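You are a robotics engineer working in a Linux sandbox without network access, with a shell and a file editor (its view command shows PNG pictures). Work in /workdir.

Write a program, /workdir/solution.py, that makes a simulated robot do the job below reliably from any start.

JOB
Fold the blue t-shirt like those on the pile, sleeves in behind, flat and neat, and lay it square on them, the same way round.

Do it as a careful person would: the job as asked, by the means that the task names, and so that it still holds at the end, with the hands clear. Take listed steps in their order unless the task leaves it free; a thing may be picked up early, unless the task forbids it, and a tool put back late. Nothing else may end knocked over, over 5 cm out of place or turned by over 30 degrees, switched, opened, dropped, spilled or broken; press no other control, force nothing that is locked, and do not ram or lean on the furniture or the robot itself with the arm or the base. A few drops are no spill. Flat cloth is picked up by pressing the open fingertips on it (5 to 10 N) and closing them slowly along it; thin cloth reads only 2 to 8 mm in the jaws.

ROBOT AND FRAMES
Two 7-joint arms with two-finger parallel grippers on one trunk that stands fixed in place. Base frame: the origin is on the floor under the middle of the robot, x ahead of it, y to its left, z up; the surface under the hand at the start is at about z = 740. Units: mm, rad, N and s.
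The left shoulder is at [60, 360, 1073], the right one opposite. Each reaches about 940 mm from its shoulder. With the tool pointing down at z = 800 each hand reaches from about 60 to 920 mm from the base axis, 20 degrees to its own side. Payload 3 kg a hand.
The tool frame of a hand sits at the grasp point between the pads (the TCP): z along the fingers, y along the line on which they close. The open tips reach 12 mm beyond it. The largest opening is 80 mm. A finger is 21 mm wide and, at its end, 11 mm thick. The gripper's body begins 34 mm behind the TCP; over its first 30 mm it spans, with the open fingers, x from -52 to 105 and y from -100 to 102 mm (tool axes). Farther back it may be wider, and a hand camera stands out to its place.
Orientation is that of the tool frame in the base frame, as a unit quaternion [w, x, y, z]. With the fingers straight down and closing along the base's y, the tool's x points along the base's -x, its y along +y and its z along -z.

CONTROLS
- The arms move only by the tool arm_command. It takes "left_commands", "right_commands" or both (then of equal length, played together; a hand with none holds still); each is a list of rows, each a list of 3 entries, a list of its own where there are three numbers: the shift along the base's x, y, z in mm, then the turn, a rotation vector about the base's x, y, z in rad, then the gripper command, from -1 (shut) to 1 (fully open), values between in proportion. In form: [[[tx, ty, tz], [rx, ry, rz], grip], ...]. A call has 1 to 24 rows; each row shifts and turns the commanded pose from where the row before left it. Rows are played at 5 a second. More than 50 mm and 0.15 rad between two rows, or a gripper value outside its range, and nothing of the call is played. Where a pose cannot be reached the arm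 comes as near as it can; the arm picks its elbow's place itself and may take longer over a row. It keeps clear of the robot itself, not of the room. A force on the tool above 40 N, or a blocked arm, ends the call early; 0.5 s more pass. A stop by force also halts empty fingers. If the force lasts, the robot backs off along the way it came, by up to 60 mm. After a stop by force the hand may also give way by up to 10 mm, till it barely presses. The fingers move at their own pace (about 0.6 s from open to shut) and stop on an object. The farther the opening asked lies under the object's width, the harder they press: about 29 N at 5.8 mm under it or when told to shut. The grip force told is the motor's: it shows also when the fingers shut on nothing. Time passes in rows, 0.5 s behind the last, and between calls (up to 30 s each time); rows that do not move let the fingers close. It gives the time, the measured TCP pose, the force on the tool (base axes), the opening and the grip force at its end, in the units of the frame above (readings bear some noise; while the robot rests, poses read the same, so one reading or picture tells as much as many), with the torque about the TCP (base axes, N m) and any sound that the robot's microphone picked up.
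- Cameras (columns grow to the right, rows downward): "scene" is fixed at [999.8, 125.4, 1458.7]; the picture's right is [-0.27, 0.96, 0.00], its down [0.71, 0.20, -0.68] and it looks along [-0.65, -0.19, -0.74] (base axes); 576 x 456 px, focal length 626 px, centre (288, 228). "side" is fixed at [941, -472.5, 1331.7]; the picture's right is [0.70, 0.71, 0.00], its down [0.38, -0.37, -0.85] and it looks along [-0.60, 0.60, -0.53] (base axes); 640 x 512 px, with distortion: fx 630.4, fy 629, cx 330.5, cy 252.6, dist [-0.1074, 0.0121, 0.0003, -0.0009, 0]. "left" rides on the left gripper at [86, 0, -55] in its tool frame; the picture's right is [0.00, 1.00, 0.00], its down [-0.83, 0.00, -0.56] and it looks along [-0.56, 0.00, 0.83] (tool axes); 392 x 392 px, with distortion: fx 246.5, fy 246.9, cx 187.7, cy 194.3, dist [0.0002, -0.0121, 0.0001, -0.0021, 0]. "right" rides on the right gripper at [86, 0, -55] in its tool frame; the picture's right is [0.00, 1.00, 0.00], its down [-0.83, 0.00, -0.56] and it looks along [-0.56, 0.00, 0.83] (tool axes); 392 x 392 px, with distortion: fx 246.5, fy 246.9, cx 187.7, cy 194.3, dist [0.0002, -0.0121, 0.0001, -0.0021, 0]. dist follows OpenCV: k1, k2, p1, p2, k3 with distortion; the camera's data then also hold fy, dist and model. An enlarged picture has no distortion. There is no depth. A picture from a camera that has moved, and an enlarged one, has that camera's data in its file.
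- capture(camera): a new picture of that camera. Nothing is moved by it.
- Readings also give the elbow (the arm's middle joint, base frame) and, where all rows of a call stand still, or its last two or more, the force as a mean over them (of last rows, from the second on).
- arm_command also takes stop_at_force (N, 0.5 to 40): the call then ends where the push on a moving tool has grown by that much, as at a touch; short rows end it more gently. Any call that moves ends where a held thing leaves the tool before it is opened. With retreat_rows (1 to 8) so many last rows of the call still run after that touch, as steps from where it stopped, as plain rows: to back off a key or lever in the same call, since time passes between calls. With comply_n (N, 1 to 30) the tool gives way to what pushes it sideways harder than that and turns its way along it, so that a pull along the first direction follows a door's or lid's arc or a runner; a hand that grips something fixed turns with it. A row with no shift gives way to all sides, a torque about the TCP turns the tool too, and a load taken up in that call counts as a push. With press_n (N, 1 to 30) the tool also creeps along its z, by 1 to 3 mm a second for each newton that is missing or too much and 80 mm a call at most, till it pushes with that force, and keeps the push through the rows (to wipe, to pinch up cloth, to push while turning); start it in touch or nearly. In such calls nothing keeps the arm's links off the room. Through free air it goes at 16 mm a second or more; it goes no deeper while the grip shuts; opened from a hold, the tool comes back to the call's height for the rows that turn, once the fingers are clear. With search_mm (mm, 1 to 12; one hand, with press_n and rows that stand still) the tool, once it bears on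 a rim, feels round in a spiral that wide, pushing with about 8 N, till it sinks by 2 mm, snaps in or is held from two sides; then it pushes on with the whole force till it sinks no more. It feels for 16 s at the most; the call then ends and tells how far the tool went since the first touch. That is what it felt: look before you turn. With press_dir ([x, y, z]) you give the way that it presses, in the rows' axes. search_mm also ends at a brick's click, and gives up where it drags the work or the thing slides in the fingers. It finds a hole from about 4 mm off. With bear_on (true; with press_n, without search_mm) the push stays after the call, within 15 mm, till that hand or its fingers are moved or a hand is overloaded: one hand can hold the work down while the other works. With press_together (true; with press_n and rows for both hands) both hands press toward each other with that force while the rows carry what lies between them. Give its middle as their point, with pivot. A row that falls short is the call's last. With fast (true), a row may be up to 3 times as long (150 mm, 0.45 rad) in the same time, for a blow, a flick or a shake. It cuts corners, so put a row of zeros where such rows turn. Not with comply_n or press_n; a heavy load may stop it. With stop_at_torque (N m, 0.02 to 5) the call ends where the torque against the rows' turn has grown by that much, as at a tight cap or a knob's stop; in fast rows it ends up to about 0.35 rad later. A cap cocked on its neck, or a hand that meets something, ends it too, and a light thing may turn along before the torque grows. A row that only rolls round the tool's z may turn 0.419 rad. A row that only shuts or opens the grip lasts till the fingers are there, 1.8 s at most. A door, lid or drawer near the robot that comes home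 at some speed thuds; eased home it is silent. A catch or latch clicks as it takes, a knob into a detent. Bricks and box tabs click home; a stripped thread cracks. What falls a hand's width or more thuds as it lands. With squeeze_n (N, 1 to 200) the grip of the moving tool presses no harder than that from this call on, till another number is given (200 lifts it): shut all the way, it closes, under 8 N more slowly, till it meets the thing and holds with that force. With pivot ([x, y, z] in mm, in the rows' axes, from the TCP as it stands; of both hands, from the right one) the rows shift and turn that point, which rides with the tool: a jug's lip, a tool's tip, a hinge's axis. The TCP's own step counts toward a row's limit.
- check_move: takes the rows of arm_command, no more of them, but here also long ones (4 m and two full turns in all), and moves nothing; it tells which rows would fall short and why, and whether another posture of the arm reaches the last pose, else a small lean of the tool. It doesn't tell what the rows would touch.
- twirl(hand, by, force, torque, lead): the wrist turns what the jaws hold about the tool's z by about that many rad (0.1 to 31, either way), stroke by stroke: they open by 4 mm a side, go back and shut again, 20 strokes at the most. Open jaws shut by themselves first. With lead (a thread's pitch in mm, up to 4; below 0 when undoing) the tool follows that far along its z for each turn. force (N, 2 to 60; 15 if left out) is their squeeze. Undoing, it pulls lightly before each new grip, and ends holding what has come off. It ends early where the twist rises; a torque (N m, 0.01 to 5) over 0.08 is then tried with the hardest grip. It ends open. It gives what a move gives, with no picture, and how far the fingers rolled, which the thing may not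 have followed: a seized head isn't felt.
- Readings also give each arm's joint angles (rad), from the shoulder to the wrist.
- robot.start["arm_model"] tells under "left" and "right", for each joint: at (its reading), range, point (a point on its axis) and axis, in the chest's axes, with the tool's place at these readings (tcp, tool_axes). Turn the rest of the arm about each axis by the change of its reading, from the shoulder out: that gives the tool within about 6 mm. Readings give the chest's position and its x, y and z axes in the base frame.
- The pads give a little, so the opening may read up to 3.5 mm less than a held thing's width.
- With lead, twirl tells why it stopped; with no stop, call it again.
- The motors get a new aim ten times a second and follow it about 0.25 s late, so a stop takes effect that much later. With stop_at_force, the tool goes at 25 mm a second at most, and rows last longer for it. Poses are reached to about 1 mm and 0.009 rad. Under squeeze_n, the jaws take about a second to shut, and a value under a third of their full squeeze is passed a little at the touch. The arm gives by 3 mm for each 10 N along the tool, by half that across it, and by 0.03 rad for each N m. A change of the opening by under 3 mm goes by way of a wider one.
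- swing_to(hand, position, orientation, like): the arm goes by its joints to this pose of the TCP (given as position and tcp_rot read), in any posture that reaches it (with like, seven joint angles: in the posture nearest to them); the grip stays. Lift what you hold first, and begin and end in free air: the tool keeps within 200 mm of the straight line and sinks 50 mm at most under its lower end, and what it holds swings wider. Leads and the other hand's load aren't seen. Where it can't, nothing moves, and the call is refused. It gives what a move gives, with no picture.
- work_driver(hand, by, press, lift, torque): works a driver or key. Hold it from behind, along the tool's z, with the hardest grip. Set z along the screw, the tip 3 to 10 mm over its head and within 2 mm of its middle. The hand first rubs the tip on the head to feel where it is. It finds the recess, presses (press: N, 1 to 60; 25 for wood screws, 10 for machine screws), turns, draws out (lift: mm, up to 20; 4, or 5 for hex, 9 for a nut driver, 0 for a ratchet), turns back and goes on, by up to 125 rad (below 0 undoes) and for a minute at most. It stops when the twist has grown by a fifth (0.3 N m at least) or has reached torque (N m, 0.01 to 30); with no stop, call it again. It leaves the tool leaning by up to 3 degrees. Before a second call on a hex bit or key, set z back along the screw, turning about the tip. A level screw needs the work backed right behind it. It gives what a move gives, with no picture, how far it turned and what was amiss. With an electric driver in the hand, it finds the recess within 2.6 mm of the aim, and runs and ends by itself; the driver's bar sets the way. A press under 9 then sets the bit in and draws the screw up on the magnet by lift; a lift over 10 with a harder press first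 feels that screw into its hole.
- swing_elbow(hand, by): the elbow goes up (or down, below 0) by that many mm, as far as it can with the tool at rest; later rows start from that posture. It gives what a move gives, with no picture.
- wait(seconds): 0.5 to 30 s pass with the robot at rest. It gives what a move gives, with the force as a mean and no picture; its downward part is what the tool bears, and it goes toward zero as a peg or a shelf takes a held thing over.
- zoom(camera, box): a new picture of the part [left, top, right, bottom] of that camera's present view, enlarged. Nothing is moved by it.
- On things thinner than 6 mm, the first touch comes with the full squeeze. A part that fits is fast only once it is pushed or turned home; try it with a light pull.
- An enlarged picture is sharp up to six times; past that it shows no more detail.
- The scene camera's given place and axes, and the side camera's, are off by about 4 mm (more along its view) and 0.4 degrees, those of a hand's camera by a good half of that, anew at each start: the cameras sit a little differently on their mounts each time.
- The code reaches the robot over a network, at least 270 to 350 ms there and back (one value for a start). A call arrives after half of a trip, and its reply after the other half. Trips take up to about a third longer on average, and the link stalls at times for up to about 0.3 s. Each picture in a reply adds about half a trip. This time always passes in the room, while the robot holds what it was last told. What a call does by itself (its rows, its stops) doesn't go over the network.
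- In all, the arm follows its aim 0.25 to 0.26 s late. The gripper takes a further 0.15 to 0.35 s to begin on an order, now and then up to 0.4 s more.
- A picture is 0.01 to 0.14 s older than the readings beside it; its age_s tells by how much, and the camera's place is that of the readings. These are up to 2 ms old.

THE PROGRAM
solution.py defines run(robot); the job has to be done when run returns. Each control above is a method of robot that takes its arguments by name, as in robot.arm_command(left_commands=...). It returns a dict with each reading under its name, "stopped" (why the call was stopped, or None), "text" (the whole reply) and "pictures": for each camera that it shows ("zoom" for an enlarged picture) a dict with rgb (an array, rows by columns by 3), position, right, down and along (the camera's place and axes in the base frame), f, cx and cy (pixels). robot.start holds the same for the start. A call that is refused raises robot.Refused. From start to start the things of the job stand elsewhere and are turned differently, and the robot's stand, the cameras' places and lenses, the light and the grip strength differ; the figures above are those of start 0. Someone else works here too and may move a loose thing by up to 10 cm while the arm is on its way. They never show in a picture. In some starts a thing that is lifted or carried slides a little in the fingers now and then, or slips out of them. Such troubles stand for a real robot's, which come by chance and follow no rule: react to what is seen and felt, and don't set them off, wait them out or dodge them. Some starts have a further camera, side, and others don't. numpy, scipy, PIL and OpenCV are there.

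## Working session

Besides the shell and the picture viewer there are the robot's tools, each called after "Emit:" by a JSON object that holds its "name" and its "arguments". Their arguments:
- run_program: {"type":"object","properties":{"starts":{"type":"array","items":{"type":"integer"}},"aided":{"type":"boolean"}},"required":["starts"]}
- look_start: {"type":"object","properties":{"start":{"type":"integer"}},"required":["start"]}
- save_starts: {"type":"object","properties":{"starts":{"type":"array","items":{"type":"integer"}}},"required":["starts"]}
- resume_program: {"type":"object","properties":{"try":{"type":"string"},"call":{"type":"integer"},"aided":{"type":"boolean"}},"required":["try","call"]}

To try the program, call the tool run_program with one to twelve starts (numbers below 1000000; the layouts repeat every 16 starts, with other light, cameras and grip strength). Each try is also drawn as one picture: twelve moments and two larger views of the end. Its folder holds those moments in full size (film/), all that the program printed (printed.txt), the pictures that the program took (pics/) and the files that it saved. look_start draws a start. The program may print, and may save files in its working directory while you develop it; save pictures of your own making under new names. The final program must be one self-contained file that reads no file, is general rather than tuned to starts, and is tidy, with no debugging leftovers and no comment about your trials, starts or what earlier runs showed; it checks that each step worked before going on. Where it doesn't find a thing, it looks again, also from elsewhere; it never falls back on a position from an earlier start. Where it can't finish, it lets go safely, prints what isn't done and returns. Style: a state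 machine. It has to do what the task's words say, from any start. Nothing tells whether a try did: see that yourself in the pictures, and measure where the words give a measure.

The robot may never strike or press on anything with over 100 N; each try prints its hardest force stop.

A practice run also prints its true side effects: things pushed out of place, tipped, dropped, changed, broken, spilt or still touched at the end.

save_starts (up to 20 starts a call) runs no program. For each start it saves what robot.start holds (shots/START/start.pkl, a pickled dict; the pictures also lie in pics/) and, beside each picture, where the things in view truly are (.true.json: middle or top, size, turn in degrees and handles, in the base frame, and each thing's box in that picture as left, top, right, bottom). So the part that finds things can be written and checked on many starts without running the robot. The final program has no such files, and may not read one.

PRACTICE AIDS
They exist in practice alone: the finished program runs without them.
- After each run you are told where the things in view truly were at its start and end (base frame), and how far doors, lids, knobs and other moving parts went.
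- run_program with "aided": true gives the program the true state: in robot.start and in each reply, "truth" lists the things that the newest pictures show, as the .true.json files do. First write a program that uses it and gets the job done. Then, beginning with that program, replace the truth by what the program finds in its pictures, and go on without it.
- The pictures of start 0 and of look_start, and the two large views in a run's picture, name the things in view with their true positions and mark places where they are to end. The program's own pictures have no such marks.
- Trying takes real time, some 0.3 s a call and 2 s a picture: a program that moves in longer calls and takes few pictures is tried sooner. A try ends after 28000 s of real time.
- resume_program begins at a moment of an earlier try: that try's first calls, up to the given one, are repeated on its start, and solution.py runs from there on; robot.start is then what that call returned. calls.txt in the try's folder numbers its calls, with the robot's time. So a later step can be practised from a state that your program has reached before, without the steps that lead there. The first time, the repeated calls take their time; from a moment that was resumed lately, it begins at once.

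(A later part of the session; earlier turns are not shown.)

View /workdir/pics/m.jpg

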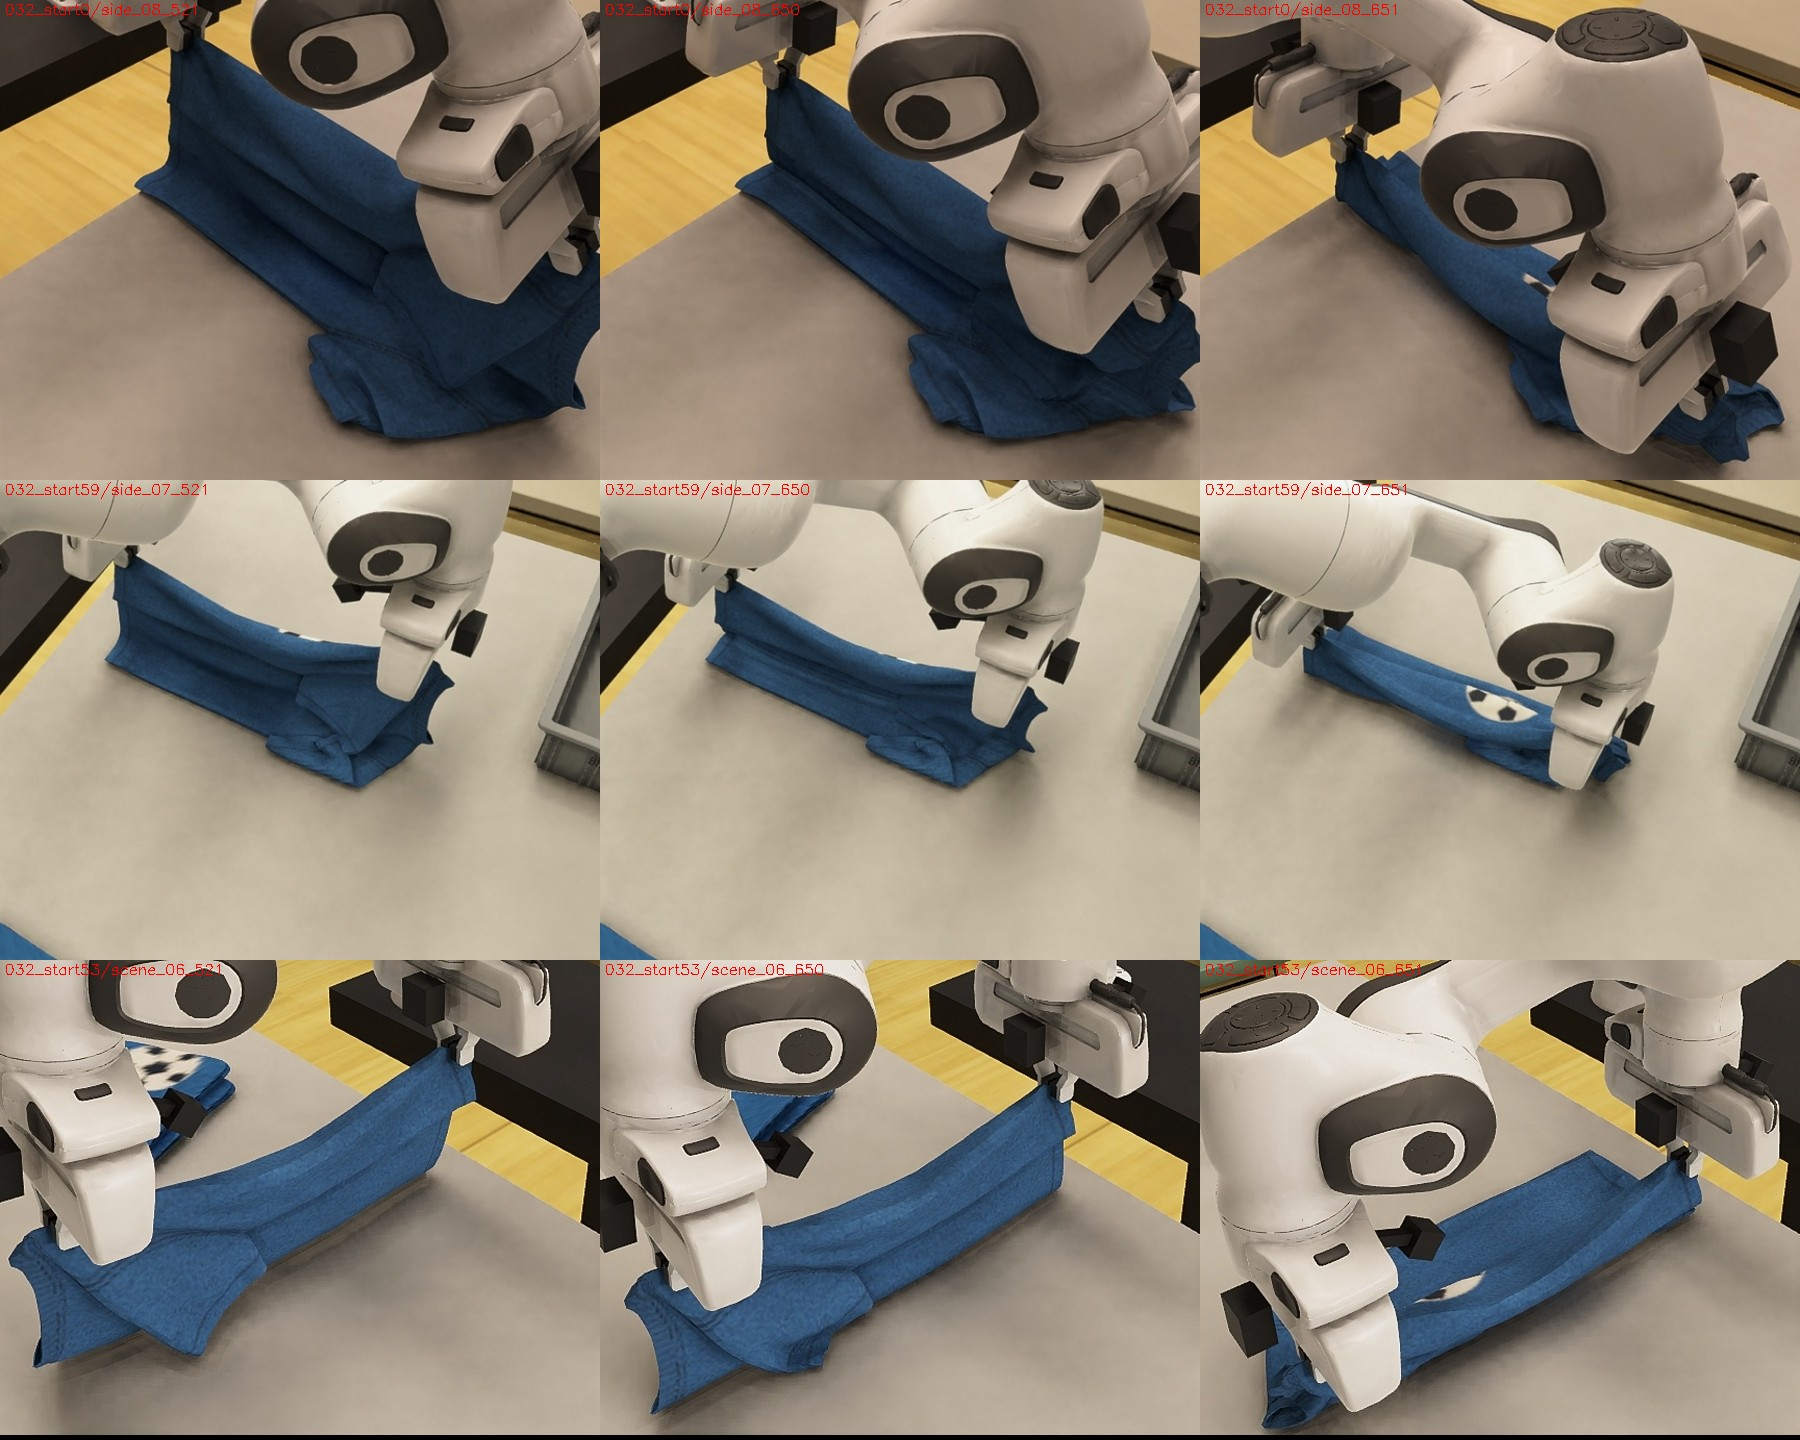

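```bash
cd /workdir; wc -l src/*.py; cat src/a_geom.py src/b_see.py
```

```text
  123 src/a_geom.py
  262 src/b_see.py
  198 src/c_arms.py
  561 src/d_job.py
 1144 total
"""Fold the loose t-shirt like those on the pile and lay it square on them.

Lengths are in mm and angles in degrees, in the robot's base frame. Cloth is
measured in top views: a camera picture projected onto a level plane.
"""
from contextlib import suppress

import cv2
import numpy as np
from scipy import ndimage as ndi
from scipy.optimize import minimize
from scipy.spatial.transform import Rotation

HANDS = ('left', 'right')
SIDE = {'left': 1, 'right': -1}
SHOULDER = {'left': np.array([60., 360., 1073.]), 'right': np.array([60., -360., 1073.])}
CAMERA_IN_TOOL = np.array([86., 0., -55.])
STRETCH = 698.             # the farthest that a wrist goes from its shoulder
TIP = 12.                  # fingertips beyond the TCP
FINGER = 13.               # from the TCP to the side of a leaning fingertip
TABLE = 740.
FLOOR = TABLE + TIP        # TCP height with the fingertips on the table
TABLE_GREY = 170.          # pictures are balanced so that the bare table has this level in every colour

SHIRT_LENGTH = 425.
SHIRT_WIDTH = 310.
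PRINT_RADIUS = 54.
HEM, CREASE, COLLAR = -269., -62., 154.    # along the shirt, from the middle of its print
SLEEVE_TIP = 243., 62.     # across and along the shirt, from the middle of its print
SLEEVE_AREA = 6600.        # beside the body
PRINT_TO_MIDDLE = 58.      # on a folded shirt
FOLDED_WIDTH = 176.
FOLDED_LENGTH = 219.
PILE_WIDTH = 186.          # with the lower shirt's rim
PILE_LENGTH = 226.
PILE_TOP = TABLE + 42


# ---------------------------------------------------------------- geometry

def norm(v):
    return np.linalg.norm(v, axis=-1)


def unit(v):
    return np.asarray(v, float) / (np.linalg.norm(v) + 1e-9)


def left_of(v):
    return np.array([-v[1], v[0]])


def heading(v):
    return np.degrees(np.arctan2(v[1], v[0]))


def direction(angle):
    return np.array([np.cos(np.radians(angle)), np.sin(np.radians(angle))])


def wrap(angle, period=360.):
    return (angle + period / 2) % period - period / 2


def at(xy, z):
    return np.array([xy[0], xy[1], z], float)


def tool(yaw=0., pitch=0.):
    """Fingers down. At yaw 0 they close along y, with the camera on the robot's side."""
    return Rotation.from_euler('ZY', [yaw, pitch + 180], degrees=True)


def lean(rot, toward, angle):
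    """Tilt the tool so that the fingertips point toward a level direction."""
    d = unit(toward[:2])
    return Rotation.from_rotvec(np.radians(angle) * np.array([d[1], -d[0], 0.])) * rot


def stretch_of(hand, pos, rot):
    """Distance from the shoulder to the wrist for a pose of the TCP."""
    fingers = rot.apply([0, 0, 1])
    d = pos - 207 * fingers - SHOULDER[hand]
    along = d @ fingers
    return np.hypot(along, norm(d - along * fingers) - 88)


def reaching(hand, pos, rot, most=65):
    """The pose, leaned away from the shoulder as far as the arm's length demands."""
    pos = np.asarray(pos, float)
    for angle in range(0, most + 1):
        leaned = lean(rot, pos - SHOULDER[hand], angle)
        if stretch_of(hand, pos, leaned) < STRETCH:
            break
    return pos, leaned


def easy_yaw(hand, xy, yaw):
    """Of the two yaws with the same closing line, the one that suits the wrist."""
    home = heading(xy - SHOULDER[hand][:2]) / 2 - 25 * SIDE[hand]
    return home + wrap(yaw - home, 180)


def camera_pose(pos, pitch, yaw=0.):
    rot = tool(yaw, pitch)
    return np.asarray(pos, float) - rot.apply(CAMERA_IN_TOOL), rot


class Frame:
    """Level coordinates: u to the left of an axis, v along it."""

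    def __init__(self, origin, up):
        self.origin, self.up = np.asarray(origin, float), unit(up)
        self.left = left_of(self.up)
        self.yaw = heading(self.up)

    def xy(self, u, v):
        return self.origin + np.multiply.outer(u, self.left) + np.multiply.outer(v, self.up)

    def uv(self, xy):
        return (xy - self.origin) @ self.left, (xy - self.origin) @ self.up


# -------------------------------------------------------------- perception

def project(pic, points):
    """Pixel coordinates of points in a picture; negative where they are out of view."""
    d = points - pic['position']
    z = d @ pic['along']
    x, y = d @ pic['right'] / z, d @ pic['down'] / z
    r2 = x * x + y * y
    if 'dist' in pic:
        k1, k2, p1, p2, k3 = pic['dist']
        gain = 1 + r2 * (k1 + r2 * (k2 + r2 * k3))
        x, y = (x * gain + 2 * p1 * x * y + p2 * (r2 + 2 * x * x),
                y * gain + 2 * p2 * x * y + p1 * (r2 + 2 * y * y))
    ahead = (z > 0) & (r2 < 1.6)
    return (np.where(ahead, pic['cx'] + pic['f'] * x, -9),
            np.where(ahead, pic['cy'] + pic.get('fy', pic['f']) * y, -9))


def clear_of_fingers(pic, points):
    """Which points a hand camera sees past its own open fingers."""
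    d = points - pic['position']
    z = d @ pic['along']
    return (d @ pic['down'] < .26 * z) | ((np.abs(d @ pic['right']) < .28 * z) & (d @ pic['down'] < .74 * z))


class TopView:
    """A hand camera's picture projected onto a level plane: x up, y to the left."""

    def __init__(self, pic, centre, half, z=TABLE + 6, res=1.):
        self.pic, self.centre, self.z, self.res = pic, np.array(centre[:2], float), z, res
        self.size = int(2 * half / res)
        self.grid = self.xy(np.dstack(np.meshgrid(np.arange(self.size), np.arange(self.size))))
        points = np.dstack([self.grid, np.full(self.grid.shape[:2], z)])
        col, row = project(pic, points)
        rows, cols = pic['rgb'].shape[:2]
        self.seen = (col > 1) & (col < cols - 2) & (row > 1) & (row < rows - 2) & clear_of_fingers(pic, points)
        self.rgb = cv2.remap(np.ascontiguousarray(pic['rgb']), col.astype('f'), row.astype('f'), cv2.INTER_CUBIC)
        smooth = cv2.GaussianBlur(self.rgb.astype('f'), (0, 0), .8) + 4
        self.blueness = np.log(smooth[..., 2] / smooth[..., 0])
        self.shade = np.log(self.rgb[..., 1:].astype('f').sum(-1) + 8)
        self.blue = (self.blueness > .58) & (smooth[..., 0] < .8 * TABLE_GREY) & self.seen

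    def xy(self, px):
        return self.centre - (np.asarray(px, float)[..., ::-1] - self.size / 2) * self.res

    def px(self, xy):
        return ((self.centre - np.asarray(xy, float)) / self.res + self.size / 2)[..., ::-1]

    def sample(self, image, xy):
        px = self.px(xy)
        return ndi.map_coordinates(np.asarray(image, 'f'), [px[..., 1], px[..., 0]], order=1)

    def silhouette(self, corners):
        """The region that a convex body with these corners covers in this view."""
        eye = self.pic['position']
        cast = eye[:2] + (corners[:, :2] - eye[:2]) * ((self.z - eye[2]) / (corners[:, 2:] - eye[2]))
        region = np.zeros(self.blue.shape, 'u1')
        cv2.fillConvexPoly(region, cv2.convexHull(self.px(cast).round().astype('i4')), 1)
        return region > 0


class Pile(Frame):
    """The pile's middle and the way to its collars."""

    def __init__(self, origin, up, score=1.):
        super().__init__(origin, up)
        self.score = score

    def corners(self, margin):
        u, v = FOLDED_WIDTH / 2 + margin, FOLDED_LENGTH / 2 + margin
        return np.array([at(self.xy(a * u, b * v), z) for a in (1, -1) for b in (1, -1) for z in (TABLE, PILE_TOP)])

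    def distance(self, xy):
        """How far points lie outside its rim."""
        u, v = self.uv(xy)
        return np.maximum(np.abs(u) - FOLDED_WIDTH / 2, np.abs(v) - FOLDED_LENGTH / 2)


def folded_pattern(u, v):
    """How blue a folded shirt is about its middle: 1 on the cloth, -1 on its print and around it."""
    outside = np.maximum(np.abs(u) - FOLDED_WIDTH / 2, np.abs(v) - FOLDED_LENGTH / 2)
    on_print = np.hypot(u, v + PRINT_TO_MIDDLE) < PRINT_RADIUS
    return np.where(outside > 22, 0., np.where((outside > 0) | on_print, -1., 1.))


def find_pile(view):
    """The best match of a folded shirt in a top view; its score is 1 for a perfect one."""
    signs = np.where(view.blue, 1., -1.).astype('f') * view.seen
    step = max(1, round(4 / view.res))
    coarse = np.ascontiguousarray(signs[::step, ::step])
    offsets = -np.dstack(np.mgrid[-44:45, -44:45]) * step * view.res
    best = (-1., None)
    for yaw in range(0, 360, 6):
        pattern = folded_pattern(*Frame([0, 0], direction(yaw)).uv(offsets)).astype('f')
        match = cv2.filter2D(coarse, -1, pattern, borderType=cv2.BORDER_CONSTANT) / np.abs(pattern).sum()
        _, score, _, px = cv2.minMaxLoc(match)
        if score > best[0]:
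            best = score, np.r_[view.xy(np.array(px) * step), yaw]
    u, v = (a.ravel() for a in np.mgrid[-120:121:3., -135:136:3.])
    pattern = folded_pattern(u, v)
    soft = cv2.GaussianBlur(signs, (0, 0), 3 / view.res)

    def mismatch(p):
        return -view.sample(soft, Frame(p[:2], direction(p[2])).xy(u, v)) @ pattern / np.abs(pattern).sum()

    fit = minimize(mismatch, best[1], method='Nelder-Mead',
                   options={'initial_simplex': best[1] + np.r_[np.zeros((1, 3)), 4 * np.eye(3)], 'xatol': .2})
    return Pile(fit.x[:2], direction(fit.x[2]), -fit.fun)


def find_print(view, guess, within):
    """The whole ball print near a guess: a frame at its middle that points to the collar, or None."""
    half = int((PRINT_RADIUS + 16) / view.res)
    r = np.hypot(*np.mgrid[-half:half + 1, -half:half + 1]) * view.res
    disc, ring = r < PRINT_RADIUS - 4, np.abs(r - PRINT_RADIUS - 9) < 6
    pattern = (.5 * ring / ring.sum() - .5 * disc / disc.sum()).astype('f')
    match = cv2.filter2D(np.where(view.blue, 1., -1.).astype('f'), -1, pattern)
    _, score, _, px = cv2.minMaxLoc(np.where(norm(view.grid - guess.origin) < within, match, -1))
    if score < .6:
        return None
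    middle = view.xy(px)
    white = np.percentile(view.shade[norm(view.grid - middle) < PRINT_RADIUS - 4], 80)
    dark = np.clip(white - view.shade - .5, 0, .6) * ~view.blue + 1e-6
    for _ in range(2):
        patch = norm(view.grid - middle) < 23
        middle = np.average(view.grid[patch], 0, dark[patch])
    patches = np.abs(norm(view.grid - middle) - 39) < 11
    angles = np.radians(heading((view.grid[patches] - middle).T))
    yaw = np.degrees(np.angle(dark[patches] @ np.exp(5j * angles))) / 5
    return Frame(middle, direction(guess.yaw + wrap(yaw - guess.yaw, 72)))


def free_run(view, start, way, across, cloth):
    """How far the bare table runs from a row of points, for each of them."""
    steps = np.arange(0, 800, view.res)
    xy = start + across[:, None, None] * left_of(way) + steps[None, :, None] * way
    known = (view.sample(view.seen, xy) > .99) & (view.sample(cloth, xy) < .01)
    change = np.zeros(known.shape)
    for image, weight in ((view.shade, 1.), (view.blueness, 1.)):
        line = ndi.gaussian_filter(view.sample(image, xy), 1)
        change += weight * np.abs(np.roll(line, -2, 1) - np.roll(line, 2, 1))
    edges = ndi.binary_erosion(known, np.ones((3, 7)), border_value=0) & (change > .16)
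    return np.where(edges.any(1), steps[edges.argmax(1)], np.nan)


class Cloth:
    """The shirt as seen from above: its outline, its corners and its stitched edges."""

    def __init__(self, view, mask):
        self.view, self.mask = view, mask
        self.points = view.grid[mask]
        self.middle = self.points.mean(0)
        self.area = len(self.points) * view.res ** 2
        self.outline = self._trace()
        self.stitched = self._stitching() > .045
        before = self.outline - np.roll(self.outline, 12, 0)
        after = np.roll(self.outline, -12, 0) - self.outline
        self.turn = wrap(heading(after.T) - heading(before.T))
        sharpest = self.turn == ndi.maximum_filter1d(self.turn, 17, mode='wrap')
        self.corners = np.flatnonzero(sharpest & (self.turn > 35))

    @classmethod
    def find(cls, view, pile):
        """The largest piece of blue cloth beside the pile, or None."""
        blue = ndi.binary_opening(view.blue & ~view.silhouette(pile.corners(14)), iterations=2)
        labels, count = ndi.label(blue)
        sizes = ndi.sum(blue, labels, range(1, count + 1)) * view.res ** 2
        if count == 0 or sizes.max() < 2500:
            return None
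        return cls(view, ndi.binary_fill_holes(labels == 1 + sizes.argmax()))

    def _trace(self):
        """The outline, counter-clockwise, with a point every 2 mm."""
        contours = cv2.findContours(self.mask.astype('u1'), cv2.RETR_EXTERNAL, cv2.CHAIN_APPROX_NONE)[0]
        loop = self.view.xy(max(contours, key=len)[:, 0])
        loop = np.r_[loop, loop[:1]]
        run = np.r_[0, np.cumsum(norm(np.diff(loop, axis=0)))]
        line = np.stack([np.interp(np.arange(0, run[-1], 2.), run, loop[:, k]) for k in (0, 1)], 1)
        line = ndi.gaussian_filter1d(line, 1, axis=0, mode='wrap')
        following = np.roll(line, -1, 0)
        return line if np.sum(line[:, 0] * following[:, 1] - line[:, 1] * following[:, 0]) > 0 else line[::-1]

    def _stitching(self):
        """For each outline point, the depth of a dark line that runs just inside it."""
        tangent = np.roll(self.outline, -6, 0) - np.roll(self.outline, 6, 0)
        inward = left_of(tangent.T).T / (norm(tangent)[:, None] + 1e-9)
        shade = self.view.sample(self.view.shade, self.outline[:, None] + np.arange(7, 27.)[:, None] * inward[:, None])
        shade = ndi.gaussian_filter1d(shade, 5, axis=0, mode='wrap')
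        return (np.minimum(shade[:, :-8], shade[:, 8:]) - shade[:, 4:-4]).max(1)

    def whole(self):
        """Whether all of it is in the picture."""
        return bool(self.view.sample(ndi.binary_erosion(self.view.seen, iterations=3), self.outline).min() > .5)

    def extreme(self, way):
        return self.outline[np.argmax(self.outline @ way)]

    def farthest_from(self, xy):
        return self.outline[np.argmax(norm(self.outline - xy))]

    def grip_at(self, tip, inset=16):
        """A point just inside a tip of the outline, and the way from the tip to it."""
        way = unit(self.points[norm(self.points - tip) < 45].mean(0) - tip)
        return tip + inset * way, way

    def sewn_edges(self, shortest, longest):
        """The straight stitched edges of such a length, the best first, as indices of their two corners."""
        found, count = [], len(self.outline)
        for i in self.corners:
            for j in self.corners:
                arc = np.arange(i, i + (j - i) % count + 1) % count
                chord = self.outline[j] - self.outline[i]
                length = norm(chord)
                if not shortest < length < longest or 2 * len(arc) > 1.15 * length:
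                    continue
                bow = np.abs((self.outline[arc] - self.outline[i]) @ left_of(unit(chord))).max()
                sewn = self.stitched[arc].mean()
                if sewn > .55 and bow < 30:
                    found.append((sewn - bow / 100 + length / 200, i, j))
        return [edge[1:] for edge in sorted(found, reverse=True)]

    def sewn_corners(self):
        """The corners: those of the hem first, then those of the cuffs."""
        sewn = ndi.uniform_filter1d(self.stitched.astype(float), 41, mode='wrap')
        rank = sewn + np.minimum(self.turn, 90) / 150
        rank[[corner for cuff in self.sewn_edges(60, 110) for corner in cuff]] -= .4
        return self.outline[self.corners[np.argsort(-rank[self.corners])]]

    def hem(self):
        """The two corners of the hem, counter-clockwise, if it lies free and straight."""
        edges = self.sewn_edges(.76 * SHIRT_WIDTH, 1.11 * SHIRT_WIDTH)
        return self.outline[list(edges[0])] if edges else None

    def print_area(self):
        """How much of the white print shows."""
        inside = ndi.binary_erosion(self.mask, iterations=4)
        bright = self.view.shade > np.median(self.view.shade[inside]) + .35
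        return np.sum(inside & bright & ~self.view.blue) * self.view.res ** 2

    def axis(self, frame, along, edges, slack=30):
        """The frame moved so that the long edges come to lie at the given values of u, or None."""
        for _ in range(2):
            u, v = frame.uv(self.outline)
            lines = []
            for edge in edges:
                near = (v > along[0]) & (v < along[1]) & (np.abs(u - edge) < slack)
                if near.sum() < (along[1] - along[0]) / 4:
                    return None
                lines.append(np.polyfit(v[near], u[near] - edge, 1))
            slope, offset = np.mean(lines, 0)
            frame = Frame(frame.xy(offset, 0), frame.up + slope * frame.left)
        return frame

    def extent(self, frame, along=(-np.inf, np.inf), across=(-np.inf, np.inf)):
        """Least and greatest u, then least and greatest v, of the cloth within a window."""
        u, v = frame.uv(self.points)
        inside = (v > along[0]) & (v < along[1]) & (u > across[0]) & (u < across[1])
        if inside.sum() < 20:
            return np.zeros(4)
        return np.r_[np.percentile(u[inside], [.2, 99.8]), np.percentile(v[inside], [.2, 99.8])]
```

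```bash
cd /workdir; cat src/c_arms.py
```

```text
# ------------------------------------------------------------------ motion

class Trouble(Exception):
    """A step did not go as planned."""


def hands_apart(a, b):
    """Whether the bodies of two grippers at these poses keep clear of each other."""
    low, high = np.array([-52., -100., -115.]), np.array([105., 102., -34.])
    shell = np.array(np.meshgrid(*np.linspace(low, high, 5).T)).reshape(3, -1).T
    for (p, r), (q, s) in ((a, b), (b, a)):
        points = s.inv().apply(p + r.apply(shell) - q)
        if np.any(np.all((points > low - 8) & (points < high + 8), axis=1)):
            return False
    return True


def route_through(stations):
    """The route through a list of stations, each with a pose for every hand."""
    return {hand: [station[hand] for station in stations] for hand in stations[0]}


class Arms:
    """Both arms. A route maps each hand that moves to its list of poses (position, rotation)."""

    def __init__(self, robot):
        self.robot, self.reading = robot, robot.start
        self.pose, self.grip = {}, {hand: 1. for hand in HANDS}
        self.tints = {hand: [] for hand in HANDS}
        for hand in HANDS:
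            self.sync(hand)

    def sync(self, hand):
        w, x, y, z = self.reading[hand + '_tcp_rot']
        self.pose[hand] = np.array(self.reading[hand + '_position'], float), Rotation.from_quat([x, y, z, w])

    def holds(self, hand):
        return self.grip[hand] == -1 and self.reading[hand + '_gripper_width'] > .8

    def push(self, hand):
        return self.reading[hand + '_ft_force'][2]

    def picture(self, hand, box=None):
        """A hand camera's picture or an enlarged part of it, balanced on the table that fills most of its views."""
        if box is None:
            pic = self.robot.capture(camera=hand)['pictures'][hand]
            self.tints[hand].append(np.median(pic['rgb'][len(pic['rgb']) // 4:], axis=(0, 1)))
        else:
            pic = self.robot.zoom(camera=hand, box=[int(b) for b in box])['pictures']['zoom']
        gain = TABLE_GREY / np.maximum(np.median(self.tints[hand], axis=0), 1)
        return dict(pic, rgb=np.clip(pic['rgb'] * gain, 0, 255).astype('u1'))

    def rows(self, route, step, turn):
        rows, now = {hand: [] for hand in route}, dict(self.pose)
        for poses in zip(*route.values()):
            legs = {hand: (pos - now[hand][0], (rot * now[hand][1].inv()).as_rotvec())
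                    for hand, (pos, rot) in zip(route, poses)}
            count = max(int(np.ceil(max(norm(s) / step, norm(t) / turn, 1))) for s, t in legs.values())
            for hand, (shift, twist) in legs.items():
                rows[hand] += [[(shift / count).tolist(), (twist / count).tolist(), self.grip[hand]]] * count
            now.update(zip(route, poses))
        return rows

    def can(self, route):
        """Whether the arms reach every pose of a route without meeting each other."""
        if len(route) == 2 and not all(hands_apart(*poses) for poses in zip(*route.values())):
            return False
        rows = self.rows(route, 2000., 3.)
        try:
            reply = self.robot.check_move(**{hand + '_commands': r for hand, r in rows.items()})
        except self.robot.Refused:
            return False
        return 'fall short' not in reply['text']

    def play(self, rows, **options):
        """Play up to 24 rows. An early end is a Trouble, unless it is the touch asked for."""
        self.reading = self.robot.arm_command(**{hand + '_commands': r for hand, r in rows.items()}, **options)
        stopped = self.reading['stopped']
        short = any('out of reach' in key for key in self.reading)
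        for hand in rows:
            pos, rot = self.pose[hand]
            for shift, twist, _ in rows[hand]:
                pos, rot = pos + shift, Rotation.from_rotvec(twist) * rot
            self.pose[hand] = pos, rot
            if stopped or short or norm(pos - self.reading[hand + '_position']) > 25:
                self.sync(hand)
        if short:
            raise Trouble('a pose was out of reach')
        if stopped and not ('stop_at_force' in options and 'as much as was asked' in stopped):
            raise Trouble(stopped)

    def move(self, route, step=45.):
        """Follow a route, at most `step` mm a row."""
        fast = step > 48
        rows = self.rows(route, step, .3 if fast else .14)
        for first in range(0, len(next(iter(rows.values()))), 24):
            self.play({hand: r[first:first + 24] for hand, r in rows.items()}, **({'fast': True} if fast else {}))

    def raised(self, hand, z):
        pos, rot = self.pose[hand]
        return reaching(hand, at(pos, max(pos[2], z)), rot)

    def travel(self, goals):
        """Take empty hands to new poses through the free air over the table."""
        for hand in goals:
            self.grip[hand] = 1.
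        route = {hand: [self.raised(hand, TABLE + 120), goal] for hand, goal in goals.items()}
        try:
            self.move(route, 100)
            astray = [hand for hand in goals if abs(self.reading[hand + '_joint angles'][2]) > 1.]
        except Trouble:
            astray = goals
        for hand in astray:
            self.swing(hand, *goals[hand])

    def swing(self, hand, pos, rot):
        """Go to a pose by the joints, into the posture with the elbow up."""
        x, y, z, w = rot.as_quat()
        bearing, yaw = heading(pos - SHOULDER[hand]), heading(rot.apply([0, 1, 0])) - 90
        roll = wrap(SIDE[hand] * (yaw - bearing) + 45) - 45
        like = [-SIDE[hand] * np.radians(bearing) - .2, .2, .2, 2., 0., 1.1, np.radians(roll)]
        try:
            self.reading = self.robot.swing_to(hand=hand, position=pos.tolist(), orientation=[w, x, y, z], like=like)
        except self.robot.Refused as refusal:
            raise Trouble(str(refusal)) from None
        self.sync(hand)

    def approach(self, grips):
        """The route from here to just above the poses of a pinch."""
        return {hand: [reaching(hand, at(pos, np.clip(self.pose[hand][0][2], pos[2] + 110, 950)), rot),
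                       (pos + [0, 0, 47], rot)] for hand, (pos, rot) in grips.items()}

    def can_carry(self, grips, carry):
        """Whether the arms can pinch at these poses and then follow a route."""
        return self.can({hand: route + [grips[hand]] + carry[hand] for hand, route in self.approach(grips).items()})

    def hover(self, poses, opening):
        for hand in poses:
            self.grip[hand] = opening / 40 - 1
        self.move(self.approach(poses), 100)

    def pinch(self, grips, opening):
        """Press the open fingertips on cloth that lies on the table, and close them along it."""
        self.hover(grips, opening)
        self.move({hand: [(pos + [0, 0, dz], rot) for dz in (19, 7, 2, 0)] for hand, (pos, rot) in grips.items()})
        for _ in range(3):
            gaps = {hand: self.reading[hand + '_position'][2] - pos[2] for hand, (pos, _) in grips.items()}
            rows = {hand: [[[0, 0, -min(gap - .5, 7.)], [0, 0, 0], self.grip[hand]]]
                    for hand, gap in gaps.items() if gap > 2.2 and self.push(hand) < 2}
            if not rows:
                break
            self.play(rows)
        self.shut(grips)

    def pinch_by_touch(self, hand, pose, opening):
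        """A pinch at a height that is found by touch, from a pose above it."""
        self.hover({hand: pose}, opening)
        self.play({hand: [[[0, 0, -20], [0, 0, 0], self.grip[hand]]] * 6}, stop_at_force=4)
        self.play({hand: [[[0, 0, 0], [0, 0, 0], self.grip[hand]]] * 6}, press_n=8)
        self.sync(hand)
        self.shut([hand])

    def shut(self, hands):
        rows = {}
        for hand in hands:
            self.grip[hand] = -1.
            ease = max(0., self.push(hand) - 7) * .3
            rows[hand] = [[[0, 0, dz], [0, 0, 0], -1.] for dz in (ease, 0, 8)]
        self.play(rows)
        self.check_hold(hands)

    def check_hold(self, hands):
        if not all(self.holds(hand) for hand in hands):
            raise Trouble('no cloth in the fingers')

    def pull_taut(self, most):
        """Move the hands apart along y until the cloth between them is straight."""
        self.play({hand: [[[0, 5 * SIDE[hand], 0], [0, 0, 0], -1.]] * max(1, int(most / 10)) for hand in HANDS},
                  stop_at_force=2.5)
        self.check_hold(HANDS)
        return self.pose['left'][0][1] - self.pose['right'][0][1] - 6

    def stroke(self, folds, way, rot, profile):
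        """Draw the open fingertips across a fold for each hand, by a profile of steps (on, up)."""
        route = {hand: [reaching(hand, at(fold + on * way, FLOOR + up), rot, 15) for on, up in profile]
                 for hand, fold in folds.items()}
        first = {hand: poses[0] for hand, poses in route.items()}
        self.hover(first, 50)
        self.move({hand: [(pos + [0, 0, 10], start)] + route[hand] for hand, (pos, start) in first.items()}, 16)
        self.release(folds, 50)

    def release(self, hands, opening=36):
        grip = opening / 40 - 1
        for hand in hands:
            self.grip[hand] = grip
        self.play({hand: [[[0, 0, dz], [0, 0, 0], grip] for dz in (0, 15, 30)] for hand in hands})
```

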